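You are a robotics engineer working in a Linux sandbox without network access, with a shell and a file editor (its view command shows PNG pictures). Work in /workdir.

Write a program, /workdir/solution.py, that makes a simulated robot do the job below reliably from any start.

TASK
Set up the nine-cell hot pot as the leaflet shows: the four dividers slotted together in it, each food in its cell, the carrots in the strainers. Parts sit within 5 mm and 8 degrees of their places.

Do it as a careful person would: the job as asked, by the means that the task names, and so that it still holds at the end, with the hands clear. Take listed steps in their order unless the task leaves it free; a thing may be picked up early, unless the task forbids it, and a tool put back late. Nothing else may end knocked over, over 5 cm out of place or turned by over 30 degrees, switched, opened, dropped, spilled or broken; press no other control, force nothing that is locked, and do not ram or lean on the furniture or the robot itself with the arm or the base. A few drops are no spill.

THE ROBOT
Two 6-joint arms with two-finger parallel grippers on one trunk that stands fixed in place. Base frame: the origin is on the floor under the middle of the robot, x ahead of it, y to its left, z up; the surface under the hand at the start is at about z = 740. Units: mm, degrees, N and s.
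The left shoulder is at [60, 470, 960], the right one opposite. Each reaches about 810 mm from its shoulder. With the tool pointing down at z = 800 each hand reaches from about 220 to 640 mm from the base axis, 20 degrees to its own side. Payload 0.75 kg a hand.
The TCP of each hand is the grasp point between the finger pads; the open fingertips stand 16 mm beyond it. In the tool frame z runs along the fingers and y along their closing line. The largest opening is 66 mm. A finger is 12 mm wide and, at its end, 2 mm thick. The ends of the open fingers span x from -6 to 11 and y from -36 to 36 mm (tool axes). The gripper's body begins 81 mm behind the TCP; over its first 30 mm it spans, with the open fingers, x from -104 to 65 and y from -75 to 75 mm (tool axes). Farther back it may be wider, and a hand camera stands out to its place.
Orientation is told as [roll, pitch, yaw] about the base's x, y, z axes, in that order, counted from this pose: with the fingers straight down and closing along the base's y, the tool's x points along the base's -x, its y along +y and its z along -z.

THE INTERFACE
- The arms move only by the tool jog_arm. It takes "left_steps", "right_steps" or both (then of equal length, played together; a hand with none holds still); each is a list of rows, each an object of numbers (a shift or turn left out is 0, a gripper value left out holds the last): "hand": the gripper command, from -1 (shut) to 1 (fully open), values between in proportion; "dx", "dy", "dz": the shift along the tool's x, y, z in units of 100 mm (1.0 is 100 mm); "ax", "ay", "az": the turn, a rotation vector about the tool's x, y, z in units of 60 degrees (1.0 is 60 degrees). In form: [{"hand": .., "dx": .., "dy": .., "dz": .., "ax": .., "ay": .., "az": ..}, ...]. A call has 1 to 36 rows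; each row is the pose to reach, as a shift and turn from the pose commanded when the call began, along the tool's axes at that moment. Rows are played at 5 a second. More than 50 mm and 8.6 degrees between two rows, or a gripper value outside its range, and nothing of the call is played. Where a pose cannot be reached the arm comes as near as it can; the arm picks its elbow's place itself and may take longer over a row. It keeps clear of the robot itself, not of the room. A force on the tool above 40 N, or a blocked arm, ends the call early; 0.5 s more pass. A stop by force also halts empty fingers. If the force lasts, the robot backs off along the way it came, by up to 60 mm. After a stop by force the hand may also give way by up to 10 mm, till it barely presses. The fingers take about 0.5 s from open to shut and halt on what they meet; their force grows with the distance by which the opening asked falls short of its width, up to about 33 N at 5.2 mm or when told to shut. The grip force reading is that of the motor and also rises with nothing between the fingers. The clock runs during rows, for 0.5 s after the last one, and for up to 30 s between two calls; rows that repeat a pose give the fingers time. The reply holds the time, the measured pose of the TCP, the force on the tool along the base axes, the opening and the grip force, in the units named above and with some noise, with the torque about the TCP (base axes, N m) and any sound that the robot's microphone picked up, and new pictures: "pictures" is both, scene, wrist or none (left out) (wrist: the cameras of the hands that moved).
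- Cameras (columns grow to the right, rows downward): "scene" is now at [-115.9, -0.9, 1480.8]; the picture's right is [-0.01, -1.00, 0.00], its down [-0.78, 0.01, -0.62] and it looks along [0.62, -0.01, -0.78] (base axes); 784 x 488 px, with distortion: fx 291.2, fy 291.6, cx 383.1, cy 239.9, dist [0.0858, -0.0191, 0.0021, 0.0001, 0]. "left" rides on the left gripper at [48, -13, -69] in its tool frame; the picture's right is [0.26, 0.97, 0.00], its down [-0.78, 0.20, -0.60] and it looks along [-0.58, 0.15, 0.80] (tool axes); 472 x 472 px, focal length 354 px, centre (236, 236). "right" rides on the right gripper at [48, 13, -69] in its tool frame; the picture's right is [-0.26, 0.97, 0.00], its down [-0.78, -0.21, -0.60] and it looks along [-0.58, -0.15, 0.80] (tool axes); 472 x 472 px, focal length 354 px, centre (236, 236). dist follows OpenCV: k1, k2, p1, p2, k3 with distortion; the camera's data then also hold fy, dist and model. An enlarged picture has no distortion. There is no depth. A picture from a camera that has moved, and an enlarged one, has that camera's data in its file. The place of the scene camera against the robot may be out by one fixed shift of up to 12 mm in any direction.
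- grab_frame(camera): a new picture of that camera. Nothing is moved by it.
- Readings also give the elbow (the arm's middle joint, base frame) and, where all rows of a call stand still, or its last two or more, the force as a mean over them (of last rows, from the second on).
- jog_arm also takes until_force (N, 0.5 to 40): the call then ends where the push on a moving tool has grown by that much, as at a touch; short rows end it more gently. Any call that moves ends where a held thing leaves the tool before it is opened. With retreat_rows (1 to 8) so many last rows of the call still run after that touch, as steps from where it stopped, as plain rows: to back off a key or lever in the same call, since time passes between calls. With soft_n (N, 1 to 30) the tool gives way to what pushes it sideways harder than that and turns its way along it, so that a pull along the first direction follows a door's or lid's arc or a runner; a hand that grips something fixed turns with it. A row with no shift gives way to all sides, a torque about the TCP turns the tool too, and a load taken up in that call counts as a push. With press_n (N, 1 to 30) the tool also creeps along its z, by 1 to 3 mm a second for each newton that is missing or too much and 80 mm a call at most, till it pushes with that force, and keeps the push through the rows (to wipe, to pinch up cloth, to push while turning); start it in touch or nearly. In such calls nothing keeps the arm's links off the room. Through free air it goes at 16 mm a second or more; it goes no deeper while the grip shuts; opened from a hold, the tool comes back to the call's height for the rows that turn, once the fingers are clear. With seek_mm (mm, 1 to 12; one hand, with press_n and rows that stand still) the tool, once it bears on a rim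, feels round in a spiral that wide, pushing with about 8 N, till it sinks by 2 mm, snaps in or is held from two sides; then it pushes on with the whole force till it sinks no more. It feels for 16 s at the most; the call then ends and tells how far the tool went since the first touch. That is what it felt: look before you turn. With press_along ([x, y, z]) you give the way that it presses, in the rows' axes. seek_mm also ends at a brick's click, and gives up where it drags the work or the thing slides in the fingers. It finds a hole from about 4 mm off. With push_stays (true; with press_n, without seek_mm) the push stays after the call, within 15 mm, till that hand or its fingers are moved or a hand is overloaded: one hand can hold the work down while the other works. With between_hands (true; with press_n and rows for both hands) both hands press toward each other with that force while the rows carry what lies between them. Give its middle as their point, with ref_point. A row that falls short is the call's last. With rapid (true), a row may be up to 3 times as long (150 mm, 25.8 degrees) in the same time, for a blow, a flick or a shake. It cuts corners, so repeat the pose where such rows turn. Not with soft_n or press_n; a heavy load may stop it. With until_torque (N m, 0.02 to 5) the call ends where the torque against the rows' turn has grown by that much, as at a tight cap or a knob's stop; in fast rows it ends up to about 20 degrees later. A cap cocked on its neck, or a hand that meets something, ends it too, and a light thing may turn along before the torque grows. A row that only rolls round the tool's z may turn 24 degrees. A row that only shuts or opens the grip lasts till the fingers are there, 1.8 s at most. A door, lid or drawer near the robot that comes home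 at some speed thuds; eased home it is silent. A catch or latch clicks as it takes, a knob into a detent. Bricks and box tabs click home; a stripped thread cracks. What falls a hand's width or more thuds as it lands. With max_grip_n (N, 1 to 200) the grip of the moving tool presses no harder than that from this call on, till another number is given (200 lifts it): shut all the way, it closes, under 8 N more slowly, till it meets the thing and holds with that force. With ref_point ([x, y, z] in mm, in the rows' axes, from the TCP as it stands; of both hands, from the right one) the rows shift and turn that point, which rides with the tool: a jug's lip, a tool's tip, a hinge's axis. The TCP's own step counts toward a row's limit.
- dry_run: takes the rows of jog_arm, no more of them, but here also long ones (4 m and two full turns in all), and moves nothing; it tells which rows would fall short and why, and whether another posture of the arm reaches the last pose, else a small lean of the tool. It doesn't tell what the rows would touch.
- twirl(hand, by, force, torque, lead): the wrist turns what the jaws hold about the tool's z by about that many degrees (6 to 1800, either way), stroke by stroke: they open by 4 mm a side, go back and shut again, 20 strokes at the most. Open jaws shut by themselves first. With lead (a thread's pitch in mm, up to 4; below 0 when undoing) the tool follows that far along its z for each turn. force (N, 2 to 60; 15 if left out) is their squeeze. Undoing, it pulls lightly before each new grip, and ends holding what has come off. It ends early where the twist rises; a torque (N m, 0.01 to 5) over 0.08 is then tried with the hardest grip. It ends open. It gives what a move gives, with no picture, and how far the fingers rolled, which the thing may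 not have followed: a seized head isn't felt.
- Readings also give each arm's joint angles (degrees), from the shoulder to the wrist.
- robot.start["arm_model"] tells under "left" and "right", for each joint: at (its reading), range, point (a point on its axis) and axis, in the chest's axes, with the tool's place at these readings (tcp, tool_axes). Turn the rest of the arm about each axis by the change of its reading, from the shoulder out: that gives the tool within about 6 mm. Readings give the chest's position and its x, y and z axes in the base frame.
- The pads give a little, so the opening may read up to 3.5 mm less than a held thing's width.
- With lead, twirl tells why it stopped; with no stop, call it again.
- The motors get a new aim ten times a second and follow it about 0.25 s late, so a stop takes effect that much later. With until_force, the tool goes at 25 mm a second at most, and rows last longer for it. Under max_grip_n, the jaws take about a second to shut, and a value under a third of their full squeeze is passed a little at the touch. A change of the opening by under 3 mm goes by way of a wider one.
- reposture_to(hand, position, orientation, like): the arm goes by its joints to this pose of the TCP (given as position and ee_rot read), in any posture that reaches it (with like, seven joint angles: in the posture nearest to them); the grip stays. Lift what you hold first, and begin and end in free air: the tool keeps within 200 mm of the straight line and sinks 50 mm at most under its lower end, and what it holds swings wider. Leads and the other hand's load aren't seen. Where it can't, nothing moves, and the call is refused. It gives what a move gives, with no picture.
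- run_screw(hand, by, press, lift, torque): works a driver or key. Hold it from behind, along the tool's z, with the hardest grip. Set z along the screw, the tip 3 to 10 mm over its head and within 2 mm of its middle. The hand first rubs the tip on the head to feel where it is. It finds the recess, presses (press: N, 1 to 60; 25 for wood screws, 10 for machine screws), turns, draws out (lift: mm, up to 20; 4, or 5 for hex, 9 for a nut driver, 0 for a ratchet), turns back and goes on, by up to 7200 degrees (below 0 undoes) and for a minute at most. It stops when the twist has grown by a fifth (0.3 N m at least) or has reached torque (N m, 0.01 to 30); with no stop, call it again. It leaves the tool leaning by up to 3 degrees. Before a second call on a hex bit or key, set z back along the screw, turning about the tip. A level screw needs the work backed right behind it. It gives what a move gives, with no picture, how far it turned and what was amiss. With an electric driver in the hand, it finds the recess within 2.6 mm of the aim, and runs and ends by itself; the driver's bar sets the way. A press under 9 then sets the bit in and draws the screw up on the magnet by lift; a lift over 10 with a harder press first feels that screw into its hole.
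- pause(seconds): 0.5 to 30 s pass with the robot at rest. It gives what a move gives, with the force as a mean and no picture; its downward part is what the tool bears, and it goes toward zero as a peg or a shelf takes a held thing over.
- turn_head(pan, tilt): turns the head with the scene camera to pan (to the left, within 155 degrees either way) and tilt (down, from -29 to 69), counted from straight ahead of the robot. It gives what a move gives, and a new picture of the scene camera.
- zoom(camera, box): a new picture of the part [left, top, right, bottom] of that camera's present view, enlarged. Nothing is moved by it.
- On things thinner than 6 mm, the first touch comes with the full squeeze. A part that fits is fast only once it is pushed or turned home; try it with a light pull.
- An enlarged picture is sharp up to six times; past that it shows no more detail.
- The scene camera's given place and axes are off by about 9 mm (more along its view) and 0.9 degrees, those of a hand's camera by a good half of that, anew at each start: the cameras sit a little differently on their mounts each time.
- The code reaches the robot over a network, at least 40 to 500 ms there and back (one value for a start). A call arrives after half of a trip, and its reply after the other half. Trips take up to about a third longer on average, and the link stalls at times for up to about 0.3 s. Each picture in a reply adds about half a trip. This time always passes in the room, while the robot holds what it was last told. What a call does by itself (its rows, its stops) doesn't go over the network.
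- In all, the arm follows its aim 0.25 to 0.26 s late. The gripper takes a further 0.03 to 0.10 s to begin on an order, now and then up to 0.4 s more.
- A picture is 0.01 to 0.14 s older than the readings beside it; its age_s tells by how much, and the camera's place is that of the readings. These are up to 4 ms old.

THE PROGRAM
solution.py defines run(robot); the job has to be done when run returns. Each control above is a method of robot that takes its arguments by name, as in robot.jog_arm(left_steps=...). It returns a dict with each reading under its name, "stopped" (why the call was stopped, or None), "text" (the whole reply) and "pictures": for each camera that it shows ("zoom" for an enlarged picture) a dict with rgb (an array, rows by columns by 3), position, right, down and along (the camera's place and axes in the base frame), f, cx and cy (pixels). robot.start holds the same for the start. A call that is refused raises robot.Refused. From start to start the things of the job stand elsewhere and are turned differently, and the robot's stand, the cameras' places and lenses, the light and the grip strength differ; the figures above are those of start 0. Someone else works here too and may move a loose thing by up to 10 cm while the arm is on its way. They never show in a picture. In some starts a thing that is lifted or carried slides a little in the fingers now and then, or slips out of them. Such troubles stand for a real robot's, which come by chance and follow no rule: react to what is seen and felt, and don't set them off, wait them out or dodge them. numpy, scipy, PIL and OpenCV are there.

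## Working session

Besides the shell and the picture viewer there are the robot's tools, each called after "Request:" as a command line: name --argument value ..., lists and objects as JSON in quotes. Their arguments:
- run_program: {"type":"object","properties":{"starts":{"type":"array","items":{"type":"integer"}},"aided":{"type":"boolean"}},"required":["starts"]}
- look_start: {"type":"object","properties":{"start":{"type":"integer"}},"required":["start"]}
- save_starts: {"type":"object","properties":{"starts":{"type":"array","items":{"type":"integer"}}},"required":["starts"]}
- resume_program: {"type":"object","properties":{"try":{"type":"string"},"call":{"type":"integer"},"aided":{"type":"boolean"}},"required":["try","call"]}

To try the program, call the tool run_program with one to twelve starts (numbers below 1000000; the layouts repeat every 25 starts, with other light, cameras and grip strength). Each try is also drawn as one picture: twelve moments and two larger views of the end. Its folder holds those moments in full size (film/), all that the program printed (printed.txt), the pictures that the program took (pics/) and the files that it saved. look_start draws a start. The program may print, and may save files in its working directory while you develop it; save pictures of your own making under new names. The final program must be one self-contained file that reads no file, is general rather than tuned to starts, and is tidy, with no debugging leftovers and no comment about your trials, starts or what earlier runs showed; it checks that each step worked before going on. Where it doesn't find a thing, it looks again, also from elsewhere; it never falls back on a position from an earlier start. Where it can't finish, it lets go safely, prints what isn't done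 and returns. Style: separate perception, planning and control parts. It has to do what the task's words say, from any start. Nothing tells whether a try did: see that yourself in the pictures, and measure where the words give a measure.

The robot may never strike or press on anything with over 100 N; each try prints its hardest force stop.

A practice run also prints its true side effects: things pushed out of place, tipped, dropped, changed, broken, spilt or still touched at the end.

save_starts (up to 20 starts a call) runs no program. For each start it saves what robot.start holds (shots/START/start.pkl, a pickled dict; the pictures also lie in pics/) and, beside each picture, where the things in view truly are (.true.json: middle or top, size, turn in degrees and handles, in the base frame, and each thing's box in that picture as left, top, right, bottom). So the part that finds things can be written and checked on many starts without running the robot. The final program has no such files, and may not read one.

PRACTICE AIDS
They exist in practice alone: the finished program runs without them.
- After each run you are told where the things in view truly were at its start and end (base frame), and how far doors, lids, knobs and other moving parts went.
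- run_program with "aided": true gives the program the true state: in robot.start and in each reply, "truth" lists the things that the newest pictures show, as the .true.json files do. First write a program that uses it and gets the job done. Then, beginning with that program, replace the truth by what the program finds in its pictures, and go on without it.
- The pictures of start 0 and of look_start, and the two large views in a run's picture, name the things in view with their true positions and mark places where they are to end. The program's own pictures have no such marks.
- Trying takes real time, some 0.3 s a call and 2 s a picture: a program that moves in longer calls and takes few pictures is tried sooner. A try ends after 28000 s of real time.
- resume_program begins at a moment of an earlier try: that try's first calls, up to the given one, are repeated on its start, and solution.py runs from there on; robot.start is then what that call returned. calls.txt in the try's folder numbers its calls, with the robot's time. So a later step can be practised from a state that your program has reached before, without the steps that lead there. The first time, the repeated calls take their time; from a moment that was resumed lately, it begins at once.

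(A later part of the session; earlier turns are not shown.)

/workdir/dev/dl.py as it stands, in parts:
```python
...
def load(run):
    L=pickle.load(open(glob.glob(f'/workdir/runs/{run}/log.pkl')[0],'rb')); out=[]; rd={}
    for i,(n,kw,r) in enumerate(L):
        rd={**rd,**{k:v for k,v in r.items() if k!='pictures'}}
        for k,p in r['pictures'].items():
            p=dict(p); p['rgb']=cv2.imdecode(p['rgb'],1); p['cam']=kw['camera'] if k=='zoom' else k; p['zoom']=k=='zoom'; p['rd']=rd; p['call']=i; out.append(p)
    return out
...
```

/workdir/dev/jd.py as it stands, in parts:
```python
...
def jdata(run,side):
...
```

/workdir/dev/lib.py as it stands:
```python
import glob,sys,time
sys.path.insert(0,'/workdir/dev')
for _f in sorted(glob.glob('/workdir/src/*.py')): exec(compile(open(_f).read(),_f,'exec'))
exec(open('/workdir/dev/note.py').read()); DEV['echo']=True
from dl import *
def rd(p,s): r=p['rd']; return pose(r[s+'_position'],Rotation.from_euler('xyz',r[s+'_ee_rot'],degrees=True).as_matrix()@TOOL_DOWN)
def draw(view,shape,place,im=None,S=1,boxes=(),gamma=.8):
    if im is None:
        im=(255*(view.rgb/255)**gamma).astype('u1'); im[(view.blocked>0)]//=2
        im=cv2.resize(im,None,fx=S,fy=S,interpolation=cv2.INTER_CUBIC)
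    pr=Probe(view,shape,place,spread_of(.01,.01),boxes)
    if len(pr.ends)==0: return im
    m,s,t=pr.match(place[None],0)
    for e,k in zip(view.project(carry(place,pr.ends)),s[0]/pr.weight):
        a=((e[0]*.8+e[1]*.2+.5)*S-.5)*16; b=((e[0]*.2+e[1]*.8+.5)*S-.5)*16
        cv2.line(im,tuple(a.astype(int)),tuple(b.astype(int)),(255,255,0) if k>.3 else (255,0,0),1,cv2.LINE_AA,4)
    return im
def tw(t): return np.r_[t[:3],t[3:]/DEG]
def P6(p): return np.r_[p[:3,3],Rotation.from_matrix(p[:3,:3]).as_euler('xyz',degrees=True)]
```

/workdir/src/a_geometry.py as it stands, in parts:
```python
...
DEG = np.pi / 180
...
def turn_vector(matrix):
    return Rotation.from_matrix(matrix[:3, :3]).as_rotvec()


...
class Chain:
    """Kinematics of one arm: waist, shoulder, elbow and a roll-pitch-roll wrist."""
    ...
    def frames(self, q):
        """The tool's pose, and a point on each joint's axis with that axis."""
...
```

```bash
cd /workdir/dev && cat > t2.py <<'E'
from jd import *
import textwrap
for run,side in (('013_start0','left'),('013_start5','left'),('013_start0','right')):
    L=pickle.load(open(f'/workdir/runs/{run}/log.pkl','rb')); ch=Chain(L[0][2]['arm_model'][side],np.array([0,0,960.]))
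    D=[d for d in jdata(run,side) if d['own']]
    for d in D:
        T,P,A=ch.frames(d['q']*DEG); r=L[d['i']][2]
        d['tau']=-(np.cross(A,T[:3,3]-P)@np.array(d['F'])/1000+A@np.array(r[side+'_torque'])); d['lead']=d['C'][-1]-d['q']; d['T']=T
    f=lambda v:' '.join('%6.2f'%x for x in v)
    print(run,side)
    for a,b in zip(D,D[1:]):
        if np.abs(b['C']-a['C'][-1]).max()<1e-4: print(b['i'],len(b['C']),'dx',f(b['T'][:3,3]-a['T'][:3,3]),'rot',f(turn_vector(b['T'][:3,:3]@a['T'][:3,:3].T)/DEG))
    if run=='013_start5':
        for a,b in zip(D,D[1:]): print('%3d'%b['i'],'dq',f(b['q']-a['q']),'| lead',f(b['lead']),'| tau',f(b['tau']))
print(L[170][2]['text'])
E
python t2.py
```

```text
013_start0 left
40 4 dx  -2.00  -0.10  -2.60 rot   0.19   0.50  -0.11
43 3 dx   0.20  -0.30  -0.00 rot  -0.10  -0.00   0.01
71 6 dx   0.10  -0.50   0.00 rot  -0.10   0.02  -0.10
80 4 dx  -0.10  -1.60   0.60 rot  -0.30   0.09   0.10
82 2 dx   1.10  -0.40   3.30 rot  -0.10  -0.20  -0.10
88 6 dx  -0.20  -0.20  -1.00 rot   0.14   0.17  -0.00
98 4 dx  -0.80  -0.60   0.20 rot   0.01  -0.20  -0.10
100 2 dx   0.80  -2.00   2.40 rot  -0.49  -0.21   0.00
106 6 dx   0.30   0.30  -0.90 rot  -0.14  -0.17  -0.30
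115 4 dx   0.60  -0.50   0.00 rot  -0.20  -0.10   0.01
117 2 dx   0.70  -1.30   2.90 rot  -0.30  -0.10   0.02
126 6 dx  -0.20   0.00   0.00 rot  -0.27   0.16  -0.09
137 4 dx  -0.10  -0.60  -0.90 rot  -0.30  -0.11   0.02
139 2 dx   0.80  -0.70   2.30 rot  -0.19  -0.31   0.01
149 3 dx   1.70   0.90   3.00 rot  -0.07  -0.53   0.10
185 3 dx   0.10   0.60   1.70 rot   0.03  -0.36  -0.09
013_start5 left
37 4 dx  -0.50   0.90  -2.00 rot   0.30   0.11  -0.12
40 3 dx  -0.80   0.80   0.10 rot   0.29   0.13  -0.02
67 6 dx  -0.30  -0.30  -1.70 rot   0.01   0.10   0.10
79 4 dx   0.30  -0.50   0.00 rot  -0.09  -0.21   0.11
81 2 dx   0.00  -0.60   3.50 rot  -0.20  -0.01  -0.10
87 6 dx   0.00   0.20  -0.70 rot   0.10  -0.01   0.10
98 4 dx  -2.50   3.30 -13.90 rot   0.77   0.46  -0.01
100 2 dx   0.70  -1.70   2.20 rot  -0.29  -0.22   0.00
106 6 dx   0.10  -0.20  -0.70 rot  -0.22  -0.17  -0.01
118 4 dx   0.20  -0.10  -0.50 rot  -0.10  -0.01  -0.00
120 2 dx   0.20  -0.60   2.00 rot  -0.19  -0.11  -0.00
126 6 dx  -0.10   0.20  -0.40 rot   0.01   0.10   0.10
134 4 dx  -0.30   0.80  -0.00 rot   0.20   0.02  -0.02
136 2 dx   0.10  -0.80   3.70 rot  -0.31   0.08  -0.07
165 3 dx   1.90   1.80   4.50 rot   0.14  -0.85   0.12
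 15 dq -17.81  37.47 -26.36   0.07 -11.74   0.78 | lead  -0.50  -0.31  -0.89   0.16  -0.33   0.29 | tau  -0.26  -0.45  -1.59  -0.11  -0.92   0.04
 17 dq -13.00   9.32 -14.91  -6.08   7.33 -85.33 | lead  -0.25  -0.41  -1.00  -0.06   0.08  -0.09 | tau  -0.09  -0.62  -1.79  -0.13  -1.03  -0.02
 19 dq -17.05  16.71 -27.55   0.51  10.41  47.41 | lead  -0.37  -0.32  -1.44   0.01   0.35   0.21 | tau   0.15  -1.06  -2.17  -0.04  -1.53   0.03
 21 dq  49.15 -66.03  70.64  -0.56  -4.30  36.36 | lead   0.33  -0.43  -0.47   0.03   0.37   0.07 | tau   0.04   0.33   1.14   0.14   0.50   0.01
 29 dq -41.45  61.11 -50.49   0.62 -11.05 -68.58 | lead  -0.39  -0.26  -1.46   0.08   0.30  -0.57 | tau  -0.09  -0.33  -1.49  -0.13  -1.00  -0.05
 31 dq  -0.09   1.71   0.50   0.05  -2.29  -0.50 | lead  -0.41  -0.42  -0.11  -0.01  -0.19  -0.29 | tau  -0.03   0.64   0.35  -0.10  -0.02  -0.07
 32 dq  -0.11   2.55   0.86  -0.16  -3.39   0.25 | lead  -0.34  -0.52   0.11  -0.11  -0.30   0.30 | tau   0.12   0.48   0.10   0.09  -0.15   0.07
 37 dq  -0.02   0.20   0.05   0.19   0.02   0.01 | lead  -0.32  -0.72   0.06  -0.30  -0.33   0.29 | tau  -0.85   1.97   0.90  -0.14  -0.12   0.15
 38 dq -22.63 -15.86  29.83   0.14 -14.38 -25.64 | lead  -1.00  -1.49   0.25  -0.26  -0.03  -0.90 | tau  -0.82   0.69   2.25  -0.44   1.13  -0.13
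 39 dq  -0.02   0.01  -0.02   0.01   0.02   0.17 | lead   0.01  -0.79  -0.54  -0.00  -0.02  -0.18 | tau   0.43  -1.35  -1.33  -0.05  -0.32   0.03
 40 dq  -0.06  -0.01  -0.00   0.06   0.32  -0.10 | lead   0.07  -0.78  -0.54  -0.07  -0.34  -0.08 | tau   0.14  -0.62  -1.31   0.04  -0.59   0.02
 41 dq   0.12  -5.32  -2.33  -0.13   7.92  -0.07 | lead  -0.02  -1.78  -0.71   0.09   0.04  -0.02 | tau  -0.32  -0.97  -0.70  -0.20  -0.02  -0.01
 42 dq  64.12 -43.68  21.26  -0.52  23.08  94.04 | lead   0.49  -0.36  -1.22  -0.23   0.16   0.51 | tau   0.09  -0.39  -0.51   0.09   0.05   0.07
 56 dq -58.75  51.00 -40.87   0.15 -10.68  16.48 | lead  -0.28  -0.54  -0.91  -0.16  -0.06   0.37 | tau  -0.03  -0.50  -1.65  -0.07  -0.98   0.05
 58 dq  -7.85  -0.79   1.69   0.45  -1.34 -53.01 | lead  -0.29  -1.75  -0.22  -0.11  -0.00  -0.17 | tau   0.13  -0.22   0.78   0.08   0.69  -0.03
 60 dq  -5.10   8.55 -15.67  -0.06   6.63 -50.20 | lead  -0.29  -0.26  -1.26   0.04   0.17  -0.23 | tau  -0.06  -0.68  -1.91  -0.07  -1.25  -0.07
 63 dq  56.12   2.56   2.95  -0.31  -4.73  53.99 | lead   0.35  -0.52  -0.87  -0.07  -0.14   0.33 | tau   0.03  -0.63  -1.80  -0.07  -1.15   0.04
 65 dq  -0.17   1.40   1.19   0.54  -2.69  -0.33 | lead  -0.41  -0.46  -0.04   0.34  -0.28  -0.57 | tau  -0.02   1.21   0.76   0.04   0.06  -0.04
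 66 dq  -0.08   2.39   1.36   0.17  -3.76  -0.15 | lead  -0.40  -0.36  -0.25   0.34  -0.05  -0.64 | tau   0.02   0.74   0.13   0.01  -0.23  -0.01
 67 dq  -0.04   0.18   0.02  -0.02  -0.11  -0.12 | lead  -0.36  -0.54  -0.26   0.36   0.06  -0.52 | tau   0.07   3.24   2.20   0.14   0.21  -0.01
 68 dq  -0.06  -2.81  -2.17   0.37   5.57  -0.53 | lead  -0.24  -2.58  -0.77  -0.03  -0.19   0.09 | tau   0.01  -2.21  -1.10  -0.03   0.12  -0.04
 69 dq -44.04  10.99 -27.84  -1.35  16.19  34.38 | lead  -0.30  -0.79  -1.04   0.12  -0.34   0.30 | tau   0.71  -1.23  -2.17   0.21  -1.64   0.07
 72 dq  -0.02   0.08   1.72   0.68  -2.01  -0.13 | lead  -0.41  -0.82   0.19   0.15  -0.67  -0.53 | tau  -0.35  -0.11   0.24  -0.10   0.29  -0.04
 73 dq  -0.05  -0.04   0.49   0.11  -0.64  -0.01 | lead  -0.46  -2.16  -0.10   0.02  -0.15  -0.72 | tau  -0.04   0.10   1.25   0.05   1.24  -0.06
 74 dq  -0.13  -0.05   0.35  -0.20   0.14  -0.30 | lead  -0.39  -2.10  -0.46  -0.08   0.14  -0.58 | tau   0.41  -0.78   0.77   0.09   1.24  -0.05
 75 dq   0.00   0.84  -1.45   0.35   0.40   0.01 | lead   0.39  -1.33  -0.06  -0.12  -0.76   0.39 | tau   0.25  -2.03  -2.76   0.04  -1.79   0.02
 76 dq   0.06  -0.05   0.85  -0.06  -0.88   0.14 | lead   0.39  -2.69   0.27  -0.37  -0.38   0.31 | tau  -0.11  -0.72   1.48  -0.02   1.93   0.08
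 77 dq   0.12   3.58   3.95  -0.44  -7.25   0.27 | lead   0.24  -0.94   0.13  -0.12  -0.42  -0.01 | tau   0.63  -0.71  -0.65   0.18  -0.31  -0.01
 78 dq  -0.04   0.02   0.23   0.26  -0.40  -0.09 | lead  -0.43  -2.16   0.21   0.11  -0.54  -0.54 | tau  -0.03   0.59   1.61  -0.02   1.23  -0.04
 79 dq  -0.05  -0.03   0.05   0.12  -0.22  -0.17 | lead  -0.38  -2.13   0.16  -0.01  -0.32  -0.37 | tau  -0.34  -0.07   1.31  -0.07   1.31  -0.02
 80 dq  -0.08  -2.90  -3.35   0.25   6.65  -0.39 | lead  -0.28  -2.51  -0.65  -0.25  -0.07   0.03 | tau   0.21  -1.38  -0.63   0.04   0.12  -0.05
 81 dq   0.00  -0.21  -0.26  -0.09   0.31   0.09 | lead  -0.28  -2.30  -0.39  -0.15  -0.38  -0.06 | tau  -0.08  -0.25   0.67  -0.07   0.80  -0.07
 83 dq  36.88 -12.53  22.97  -0.92 -10.45 -40.00 | lead   0.38  -0.34  -1.02  -0.14  -0.00  -0.52 | tau   0.34  -0.63  -1.95  -0.05  -1.29  -0.07
 85 dq  -0.17   1.58   0.93   0.83  -2.43  -0.93 | lead  -0.43  -0.49   0.02   0.19  -0.25  -0.44 | tau  -0.19   0.54   0.20  -0.05  -0.10  -0.03
 86 dq  -0.21   2.35   1.14   0.22  -3.65  -0.20 | lead  -0.30  -0.49   0.05   0.03  -0.11  -0.23 | tau  -0.05   0.94   0.64   0.06   0.08  -0.04
 87 dq  -0.02   0.06   0.03   0.10  -0.08  -0.15 | lead  -0.29  -0.55   0.02  -0.07  -0.03  -0.08 | tau   0.20   1.79   0.96   0.15   0.02  -0.01
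 88 dq  -0.10  -3.12  -1.66   0.11   5.09  -0.12 | lead  -0.13  -2.24  -1.32  -0.23   0.28   0.12 | tau  -0.23  -1.94  -0.87  -0.16   0.18  -0.05
 89 dq -43.19   0.47  -7.46  -1.10   6.50  34.80 | lead  -0.21  -0.80  -0.81  -0.10  -0.26   0.70 | tau   0.10  -0.93  -1.86   0.02  -1.21   0.05
 92 dq   0.00   0.45   0.99   0.61  -1.50  -0.04 | lead  -0.26  -0.70  -0.08  -0.05  -0.29  -0.40 | tau   0.10  -0.31   0.01   0.03   0.14  -0.02
 93 dq  -0.09   0.17  -0.11  -0.29   0.05  -0.11 | lead  -0.21  -0.87   0.05  -0.07  -0.31  -0.36 | tau  -0.16  -0.71  -0.54  -0.11  -0.10  -0.04
 94 dq   0.00   4.41   3.14   0.11  -7.30  -0.10 | lead  -0.19  -0.34   0.08  -0.12  -0.97  -0.19 | tau  -0.03   3.74   0.93   0.08  -0.96  -0.06
 95 dq  -0.00  -0.03   0.08   0.01  -0.27   0.02 | lead  -0.16  -0.08   0.18  -0.18  -1.17   0.49 | tau   0.15   4.05   0.40   0.12  -1.66   0.05
 96 dq  -0.03  -0.03   0.03   0.07  -0.35   0.07 | lead  -0.11   0.15   0.25  -0.30  -1.05   0.56 | tau  -0.52   6.40   2.49  -0.02  -0.89   0.07
 97 dq   0.04  -0.06   0.15  -0.13  -0.34   0.32 | lead  -0.10   0.57   0.24  -0.28  -0.99   0.30 | tau  -0.47   8.39   3.54   0.01  -0.91   0.07
 98 dq  -0.06   1.11   0.78  -0.11  -0.99   0.08 | lead  -0.04  -0.54  -0.54  -0.17   0.01   0.22 | tau  -0.19   0.02  -0.73  -0.09  -0.55   0.05
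 99 dq   0.07  -3.88  -2.13  -0.01   6.25   0.13 | lead  -0.11  -2.21  -0.91  -0.14   0.23   0.06 | tau  -0.24  -1.39  -0.46  -0.12   0.28  -0.05
100 dq  -0.04  -0.04  -0.38   0.07   0.06  -0.07 | lead  -0.07  -2.17  -0.53  -0.21   0.17   0.13 | tau  -0.63  -0.32   0.91  -0.19   0.91  -0.04
102 dq  47.00  -8.21  13.45   0.58 -10.02 -31.32 | lead   0.53  -0.45  -0.79  -0.09  -0.29   0.05 | tau  -0.02  -0.27  -1.69  -0.11  -1.15  -0.06
104 dq   0.59   1.86   0.88  -0.61  -2.74   0.80 | lead   0.40  -0.52  -0.02  -0.18  -0.51   0.47 | tau   0.17   0.57   0.14   0.05  -0.16   0.02
105 dq   0.03   3.06  -0.00  -0.16  -3.25   0.28 | lead   0.30  -0.60   0.24  -0.11  -0.50   0.36 | tau   0.41   0.67   0.53   0.18   0.10   0.05
106 dq   0.05  -0.03   0.23  -0.24  -0.42   0.21 | lead   0.25  -0.57   0.01   0.12  -0.09   0.15 | tau  -0.30   3.96   2.55   0.05   0.24   0.08
107 dq   0.04  -3.23  -1.76   0.10   5.49  -0.09 | lead   0.27  -2.37  -0.99   0.05  -0.06   0.20 | tau  -0.07  -2.03  -1.13  -0.06  -0.00  -0.01
108 dq -47.21  15.05 -35.02   5.23  21.84 -60.09 | lead  -0.26  -0.51  -1.56   0.03   0.46  -0.39 | tau  -0.17  -2.49  -3.05  -0.07  -1.90  -0.07
111 dq  -0.12   0.97   0.92   0.44  -1.43  -0.57 | lead  -0.27  -0.67  -0.59   0.16   0.17  -0.51 | tau  -0.15  -0.05   0.23  -0.02   0.26  -0.08
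112 dq  -0.04   0.00  -1.25   0.11   0.99  -0.55 | lead  -0.24  -2.19  -0.40   0.13  -0.50  -0.10 | tau  -0.27  -2.45  -1.70  -0.06  -0.46  -0.02
113 dq   0.01   0.06  -0.04   0.21  -0.01   0.49 | lead  -0.23  -2.35   0.70  -0.10  -0.81   0.23 | tau  -0.00   0.11   1.32  -0.01   1.39   0.04
114 dq   0.00  -0.04   1.73  -0.19  -1.38   0.02 | lead  -0.21  -2.44  -0.54  -0.19   0.17  -0.43 | tau  -0.10  -0.37   1.75  -0.10   2.06  -0.08
115 dq  -0.03  -0.10  -1.60  -0.16   1.33  -0.31 | lead  -0.17  -2.45  -0.48  -0.08  -0.43  -0.22 | tau  -0.22  -1.84  -0.98  -0.11  -0.02  -0.06
116 dq  -0.05   3.98   4.82   0.39  -8.20  -0.45 | lead  -0.09  -0.83  -0.00   0.05  -0.58  -0.37 | tau  -0.12  -0.54  -0.43  -0.03  -0.17  -0.04
117 dq   0.09  -0.03   0.37  -0.24  -0.89  -0.15 | lead   0.33  -0.72  -0.13   0.01  -0.28  -0.38 | tau   0.56   4.78   3.04   0.10   0.51  -0.10
118 dq   0.03  -0.00   0.10  -0.04  -0.19   0.04 | lead   0.30  -0.72  -0.23   0.05  -0.09  -0.42 | tau   0.12   0.46  -0.16   0.07  -0.36   0.02
119 dq   0.06  -2.43  -3.92   0.00   6.88   0.47 | lead   0.25  -2.87  -0.20  -0.13  -0.30   0.46 | tau   0.62  -1.16  -0.15   0.18   0.51   0.04
120 dq  -0.01  -0.16  -0.08   0.01   0.02  -0.01 | lead   0.26  -2.72  -0.12  -0.14  -0.31   0.48 | tau   0.65  -0.41   0.59   0.24   0.83   0.04
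122 dq  39.63 -13.00  23.49  -6.12  -8.12  53.15 | lead   0.38  -0.36  -1.12  -0.09   0.05   0.74 | tau  -0.21  -0.61  -1.85  -0.19  -1.23   0.03
124 dq   0.02   1.76   0.73   0.36  -2.45   0.44 | lead   0.33  -0.69   0.38   0.03  -0.57   0.47 | tau   0.17   0.79   0.68   0.16   0.19   0.05
125 dq   0.01   2.00   1.76  -0.23  -4.02  -0.14 | lead   0.24  -0.43  -0.06  -0.04  -0.06  -0.38 | tau  -0.40   0.78   0.75  -0.15   0.22  -0.04
126 dq   0.03   0.06  -0.04  -0.03   0.06  -0.07 | lead   0.21  -0.49  -0.03  -0.01  -0.12  -0.31 | tau   0.27   1.19   0.18   0.13  -0.26  -0.01
127 dq   0.01  -2.82  -2.00   0.11   5.20  -0.33 | lead   0.28  -2.52  -0.97  -0.09   0.11  -0.01 | tau   0.28  -2.65  -1.46   0.06   0.00   0.02
128 dq -33.99  -4.83   2.15   0.74   1.92 -45.79 | lead  -0.33  -0.58  -1.33  -0.02  -0.00  -0.50 | tau   0.39  -1.50  -2.38   0.03  -1.29  -0.06
131 dq  -0.17   0.81   0.81   0.06  -1.29  -0.65 | lead  -0.32  -0.65  -0.25  -0.09   0.01  -0.42 | tau   0.23   0.12   0.02   0.04  -0.10  -0.06
132 dq  -0.10   5.20   2.70  -0.02  -8.08  -0.14 | lead  -0.24  -0.70  -0.06  -0.14  -0.03  -0.27 | tau  -0.24  -0.42  -0.30  -0.11  -0.12  -0.03
133 dq   0.08   0.10   0.22  -0.10  -0.25   0.35 | lead   0.34  -0.64  -0.17  -0.10  -0.01   0.15 | tau  -0.20   1.11   0.69   0.05   0.01   0.01
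134 dq  -0.02  -0.04   0.08   0.11   0.14  -0.06 | lead   0.35  -0.60  -0.24  -0.21  -0.15   0.22 | tau  -0.00   0.53  -0.17   0.05  -0.31   0.05
135 dq   0.06  -4.00  -2.23   0.04   6.70   0.04 | lead   0.32  -2.12  -0.93  -0.25   0.00   0.21 | tau   0.04  -0.59  -0.09   0.00   0.25   0.00
136 dq   0.05  -0.29  -0.22  -0.23   0.31   0.18 | lead   0.27  -1.84  -0.71  -0.02  -0.31   0.02 | tau   0.19  -0.60  -0.70   0.07  -0.27   0.05
138 dq  61.45 -61.83  52.02  -1.11  10.15  90.91 | lead   0.52  -0.42  -1.31   0.03   0.19   0.75 | tau   0.13  -0.44  -0.28   0.18   0.23   0.05
165 dq   0.35  -0.37  -0.60   0.09   0.14   0.20 | lead   0.18  -0.05  -0.71  -0.06   0.05   0.56 | tau  -0.14  -0.05   0.13  -0.06   0.13   0.02
013_start0 right
40 4 dx  -0.80   1.40  -0.10 rot   0.39  -0.22   0.10
43 3 dx  -0.80   0.30   0.10 rot   0.21   0.19  -0.20
150 3 dx   0.90  -0.50  -0.70 rot   0.25  -0.12   0.17
160 6 dx   1.80   0.50  -0.50 rot   0.02  -0.31  -0.04
172 4 dx  -0.40   0.50   0.40 rot  -0.48   0.17  -0.06
174 2 dx   2.20   1.20   5.80 rot   0.48  -0.82  -0.10
181 6 dx   1.50  -0.50   0.10 rot  -0.41  -0.14  -0.13
t: 381.1
left_position: [301.6, 473.2, 1005.8]
left_ee_rot: [-3.2, -1.6, -28.8]
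left_wrist_force: [0.6, -1.4, 0.3]
left_torque: [0.0, 0.0, 0.07]
left_gripper_width: 65.8
left_grasp_force: 0.0
left_joint angles: [-3.6, -21.0, 0.0, 121.8, 3.6, 79.6, -33.2]
left_elbow: [10.3, 467.0, 1259.8]
right_position: [542.3, -85.5, 840.1]
right_ee_rot: [1.3, -22.4, 81.3]
right_wrist_force: [0.7, 0.6, 1.7]
right_torque: [-0.06, 0.06, 0.0]
right_gripper_width: 11.3
right_grasp_force: 32.7
right_joint angles: [33.0, 52.8, 0.0, 50.5, 19.4, 63.8, -55.3]
right_elbow: [290.1, -319.8, 1094.8]
right joints allow a turn about the tool's z of: [230.0, -120.0]
chest position: [0.1, 0.0, 960.0]
chest axes: [[1.0, 0.0, 0.0], [0.0, 1.0, 0.0], [0.0, 0.0, 1.0]]
head pan, tilt: [0.0, 50.0]
```

```bash
cd /workdir; grep -v -e '^   ' runs/013_start5/notes.txt | awk '$1>62' | cut -c1-150 | grep -v grip; cd dev; python replay.py 013_start5 71 91 110
```

```text
63 31/166 go left [568.7 354.2 846.7 0.3 -0.0 -12.8] off [0.2 -0.5 0.2] 0.15
64 31/167 bearings left Fit(q0.61 s22 n1.2) [0.1 0.4 -1.1 -0.3 0.0 -0.1]
64 31/167 standing lower divider Fit(q0.61 s29 n1.0) 1 [-0.4 0.9 -0.0 0.8 -0.0 0.2]
65 31/168 go left [568.4 354.6 828.6 1.1 -0.0 -12.6] off [0.5 0.1 0.8] 0.20
66 31/170 go left [568.5 355.1 801.6 1.1 -0.0 -12.6] off [-0.3 -0.1 -0.1] 0.11
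68 31/175 go left [567.9 354.7 839.8 1.1 0.1 -12.6] off [0.0 0.2 -4.5] 0.77
69 31/181 go left [370.9 -7.9 868.0 -0.0 -0.0 -90.5] off [-1.0 -0.8 -0.7] 0.30
70 31/183 bearings right Fit(q0.73 s168 n1.0) [-0.6 0.2 -0.8 0.1 0.1 0.1]
71 32/185 held lower divider Fit(q0.62 s49 n1.4) [-0.3 0.4 -3.6 0.4 -0.1 0.2]
71 32/185 put lower divider drop 0.00
72 32/187 go left [370.6 -7.7 855.4 0.4 0.1 -90.4] off [1.1 0.4 2.1] 0.14
73 32/189 go left [370.6 -7.7 857.5 0.4 0.1 -90.4] off [1.1 0.2 -2.1] 0.26
74 32/190 go left [370.6 -7.7 855.4 0.4 0.1 -90.4] off [-1.5 0.7 -1.3] 0.31
75 32/192 go left [370.6 -7.7 854.1 0.4 0.1 -90.4] off [1.2 -1.4 -0.9] 0.29
76 32/193 go left [370.6 -7.7 853.2 0.4 0.1 -90.4] off [1.3 -0.7 -3.9] 0.24
77 32/197 go left [370.6 -7.7 795.4 0.4 0.1 -90.4] off [0.4 0.8 -1.8] 0.38
78 32/199 go left [370.6 -7.7 792.4 0.4 0.1 -90.4] off [0.9 0.8 -0.1] 0.21
80 32/202 go left [371.8 -7.4 842.3 0.6 0.1 -90.4] off [-0.2 -0.1 -4.1] 0.52
82 32/203 bearings left Fit(q0.69 s91 n0.9) [-0.4 -0.3 -0.5 -0.1 0.2 -0.1]
82 32/204 standing lower divider Fit(q0.76 s36 n0.5) 1 [-1.0 0.6 -0.3 -0.0 0.1 -0.0]
82 32/204 misfit the lower divider at cell (+0.5, +0) 0.25
82 32/204 move the lower divider at cell (-0.5, +0) left 0.08 [550.4 286.7 776.8 0.1 0.1 -12.8] [2.8 -0.0 25.0 0.0 0.0 -0.0] [295.0 -4.5 771.0 -0.0 -0
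83 32/207 go left [553.2 286.0 846.8 0.1 0.1 -12.8] off [-0.1 -0.6 1.3] 0.28
84 33/208 bearings left Fit(q0.68 s37 n1.8) [-0.4 -0.8 0.5 -0.6 0.2 0.1]
84 33/208 standing lower divider Fit(q0.60 s30 n1.1) 1 [0.3 0.4 0.3 1.2 -0.0 -0.1]
85 33/209 go left [553.3 285.3 829.1 1.3 0.0 -12.8] off [0.5 0.7 -0.2] 0.12
86 33/211 go left [553.4 285.9 802.1 1.3 0.0 -12.8] off [0.4 -0.8 0.1] 0.19
88 33/219 go left [553.9 285.2 841.6 1.5 -0.1 -12.7] off [-1.1 -0.6 -3.8] 0.35
89 33/226 go left [294.9 -7.3 868.0 -0.0 -0.0 -90.5] off [-0.5 -1.9 -0.1] 0.30
90 33/228 bearings right Fit(q0.74 s191 n0.3) [-0.1 0.2 0.1 0.1 0.0 0.0]
91 33/230 held lower divider Fit(q0.66 s46 n0.7) [0.9 -0.1 -1.1 0.4 -0.0 0.2]
91 33/230 put lower divider drop 0.00
92 33/232 go left [295.1 -8.2 857.9 0.4 0.0 -90.3] off [1.1 0.3 0.8] 0.22
93 33/234 go left [295.1 -8.2 858.7 0.4 0.0 -90.3] off [-0.5 -0.5 -1.0] 0.11
94 33/239 go left [295.1 -8.2 797.9 0.4 0.0 -90.3] off [-0.5 0.8 3.4] 0.35
95 33/241 go left [295.1 -8.2 797.9 0.4 0.0 -90.3] off [-0.2 0.2 3.3] 0.15
96 33/244 go left [295.1 -8.2 797.9 0.4 0.0 -90.3] off [0.2 -0.8 3.5] 0.27
97 33/248 go left [295.1 -8.2 794.9 0.4 0.0 -90.3] off [0.4 -1.3 6.3] 0.56
99 33/251 go left [292.9 -6.1 837.3 0.1 0.3 -90.6] off [0.4 0.2 -3.8] 0.27
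101 33/253 bearings left Fit(q0.65 s63 n0.6) [0.2 -0.5 -0.1 0.0 0.1 -0.1]
101 33/253 standing lower divider Fit(q0.76 s38 n0.4) 1 [0.8 0.1 -0.3 -0.1 0.1 0.1]
101 33/253 misfit the lower divider at cell (-0.5, +0) 0.18
101 34/253 move the upper divider at cell (+0, -0.5) left 0.71 [558.5 321.1 777.0 0.8 -0.0 -12.8] [2.2 0.0 25.2 0.0 -5.0 -0.0] [332.6 -42.8 771.0 0.0 
102 34/257 go left [556.6 320.5 847.0 0.8 -5.0 -12.9] off [-0.7 -1.9 0.9] 0.30
103 34/258 bearings left Fit(q0.74 s19 n1.5) [0.4 0.7 -1.2 0.2 0.1 0.1]
103 34/258 standing upper divider Fit(q0.71 s32 n0.6) 1 [-0.6 0.2 0.1 -0.6 -0.0 -0.0]
104 34/260 go left [557.7 321.3 829.1 0.2 -5.1 -12.8] off [-0.6 1.0 -0.5] 0.38
105 34/262 go left [560.1 320.8 802.3 0.2 -5.1 -12.8] off [0.5 0.6 -0.0] 0.14
107 34/268 go left [560.7 321.2 841.5 -0.0 -5.1 -12.8] off [-0.6 0.3 -4.0] 0.51
108 34/274 go left [334.8 -42.8 868.2 -0.0 -5.0 -0.5] off [-0.2 -0.1 -0.5] 0.25
109 34/275 bearings right Fit(q0.71 s112 n0.2) [0.1 -0.0 0.0 0.0 -0.0 0.1]
110 35/276 held upper divider Fit(q0.66 s56 n1.1) [0.1 0.1 -2.7 0.4 0.5 0.2]
110 35/276 put upper divider drop 0.00
111 35/279 go left [335.1 -42.9 856.5 0.4 -5.5 -0.3] off [-0.5 0.5 -3.2] 0.25
112 35/281 go left [335.1 -42.9 856.5 0.4 -5.5 -0.3] off [0.3 -1.1 3.3] 0.44
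113 35/283 go left [335.1 -42.9 856.5 0.4 -5.5 -0.3] off [1.1 -0.8 3.0] 0.28
114 35/285 go left [335.1 -42.9 856.5 0.4 -5.5 -0.3] off [-0.5 1.0 -5.7] 0.30
115 35/287 go left [335.1 -42.9 856.5 0.4 -5.5 -0.3] off [-0.3 -1.4 3.6] 0.30
116 35/292 go left [335.1 -42.9 796.5 0.4 -5.5 -0.3] off [-0.8 0.7 -1.1] 0.47
117 35/294 go left [335.1 -42.9 793.5 0.4 -5.5 -0.3] off [-0.2 -0.5 0.4] 0.21
119 35/297 go left [335.1 -43.5 843.5 0.1 -5.4 -0.3] off [1.1 0.3 -5.7] 0.60
121 35/298 bearings left Fit(q0.66 s70 n0.8) [-0.3 0.6 -0.4 0.1 0.0 0.0]
121 35/298 standing upper divider Fit(q0.70 s26 n4.3) 1 [-0.0 2.5 -0.0 4.8 0.0 -0.1]
121 35/298 misfit the upper divider at cell (+0, -0.5) 0.60
121 35/298 move the upper divider at cell (+0, +0.5) left 0.34 [542.6 252.4 776.9 0.0 0.1 -12.7] [2.8 0.0 25.0 0.0 0.0 0.0] [333.3 33.2 771.0 0.0 0.0 
122 35/301 go left [545.4 251.8 846.9 0.0 0.1 -12.7] off [-0.6 -0.4 0.7] 0.39
123 35/302 bearings left Fit(q0.88 s14 n2.1) [0.6 -1.3 -1.3 -0.2 0.2 0.0]
123 35/302 standing upper divider Fit(q0.74 s34 n0.4) 1 [-0.5 -0.6 0.1 0.3 -0.0 0.0]
124 35/303 go left [544.8 251.1 829.0 0.3 0.0 -12.7] off [1.0 0.4 -0.1] 0.28
125 35/305 go left [544.8 251.2 802.0 0.3 0.0 -12.7] off [0.1 0.5 0.1] 0.16
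127 35/309 go left [544.8 252.0 841.7 0.1 0.1 -12.5] off [-0.2 -0.2 -4.5] 0.46
128 36/313 go left [336.1 33.2 868.0 0.0 0.0 -0.5] off [0.5 0.4 -1.0] 0.27
129 36/314 bearings right Fit(q0.67 s140 n0.5) [0.0 -0.0 0.5 0.0 0.0 0.0]
130 36/315 held upper divider Fit(q0.67 s62 n0.8) [-1.0 -0.1 -1.7 0.2 0.0 0.3]
130 36/315 put upper divider drop 0.00
131 36/317 go left [335.1 33.3 857.3 0.2 -0.0 -0.3] off [-0.2 0.6 -1.6] 0.15
132 36/320 go left [335.1 33.3 797.3 0.2 -0.0 -0.3] off [-0.3 -0.6 -1.1] 0.09
133 36/323 go left [335.1 33.3 794.3 0.2 -0.0 -0.3] off [-0.3 0.2 -0.1] 0.19
135 36/326 go left [334.6 34.3 844.2 0.4 0.0 -0.4] off [-0.0 0.9 -3.6] 0.48
137 36/328 bearings left Fit(q0.54 s59 n1.7) [-0.4 -1.3 -0.9 -0.1 0.3 -0.1]
137 36/328 standing upper divider Fit(q0.72 s27 n3.1) 1 [-0.0 1.1 -0.0 3.5 0.0 -0.0]
137 36/328 misfit the upper divider at cell (+0, +0.5) 0.44
137 38/329 move the strainer at cell (+0, +1) right 16.50 [741.4 -301.6 740.0 0.0 0.0 -60.9] [28.5 -5.7 90.3 0.0 35.0 -90.0] [355.0 -280.0 740.0 0.0 0
138 38/333 go left [300.0 480.0 1000.0 0.0 0.0 -30.0] off [-0.8 -1.1 -0.4] 0.25
140 38/340 go right [727.7 -341.8 867.2 0.0 35.0 -150.9] off [-0.3 -0.5 0.5] 0.14
141 38/340 bearings right Fit(q0.56 s23 n0.8) [0.3 0.4 0.3 0.1 0.2 -0.0]
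141 38/340 standing strainer Fit(q0.69 s27 n0.3) 0.74 [0.3 -0.5 0.0 0.0 0.0 -0.5]
142 38/342 go right [736.2 -337.2 852.4 0.0 35.0 -151.4] off [0.7 0.0 0.9] 0.28
143 38/343 go right [749.8 -329.8 830.3 0.0 35.0 -151.4] off [0.1 0.0 1.3] 0.15
145 38/347 go right [749.8 -329.6 871.6 0.2 34.9 -151.4] off [0.8 0.3 1.3] 0.16
146 38/352 go right [376.5 -299.6 852.3 0.0 35.0 -120.9] off [-0.7 0.3 -1.9] 0.42
147 38/353 bearings right Fit(q0.72 s33 n0.9) [0.3 0.4 0.8 0.0 0.2 0.1]
147 38/353 held strainer Fit(q0.73 s18 n0.9) [-1.4 0.1 2.0 0.2 0.0 -0.2]
148 38/355 go right [376.5 -299.5 854.7 0.1 35.0 -121.1] off [-1.5 -0.8 -1.4] 0.35
149 38/355 bearings right Fit(q0.72 s32 n0.4) [-0.0 0.1 0.4 0.0 0.0 -0.0]
149 39/355 held strainer Fit(q0.73 s18 n0.3) [-0.1 0.0 0.1 0.1 0.2 -0.2]
149 39/355 put strainer drop 0.00
150 39/357 go right [376.4 -299.5 845.9 0.1 34.8 -121.3] off [0.0 -0.2 -0.2] 0.31
151 39/359 go right [376.4 -299.5 835.9 0.1 34.8 -121.3] off [-0.1 -0.4 -0.5] 0.22
152 39/360 go right [376.4 -299.5 832.9 0.1 34.8 -121.3] off [-0.4 -0.0 0.6] 0.18
154 39/363 go right [375.9 -299.8 883.2 0.4 34.7 -121.0] off [-1.0 -0.3 0.0] 0.07
156 39/364 bearings right Fit(q0.71 s51 n0.5) [-0.3 0.1 0.1 0.1 -0.0 -0.1]
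156 39/364 standing strainer Fit(q0.81 s35 n0.3) 0.97 [0.5 0.7 0.0 0.0 0.0 -0.2]
156 39/364 move the strainer at cell (+0, +1) right 3.34 [355.8 -279.7 740.0 0.0 0.0 -31.1] [29.7 0.0 93.5 0.0 -15.0 -0.0] [333.7 71.2 744.0 0.0 0.0 8
157 39/367 go right [371.2 -289.0 877.0 0.0 -15.0 -31.1] off [0.1 -0.3 -0.3] 0.22
158 39/368 bearings right Fit(q0.70 s49 n1.2) [-0.6 0.1 0.4 0.4 0.1 -0.0]
158 40/368 standing strainer Fit(q0.79 s29 n0.2) 0.99 [-0.3 0.0 0.0 0.0 0.0 0.5]
159 40/369 go right [375.1 -291.0 859.6 0.0 -15.0 -30.6] off [-0.5 -0.3 -1.8] 0.21
160 40/371 go right [381.1 -294.6 833.5 0.0 -15.0 -30.6] off [-0.6 -0.3 -0.7] 0.31
162 40/374 go right [380.9 -294.7 872.6 -0.1 -15.0 -30.6] off [1.2 -0.1 0.7] 0.56
163 40/379 go right [333.9 100.9 908.5 0.0 -15.0 89.5] off [-0.3 0.1 0.7] 0.19
164 40/380 bearings right Fit(q0.00 s0 n0.0) [0.0 0.0 0.0 0.0 0.0 0.0]
164 40/380 TROUBLE the pot is not where it was
end 
```

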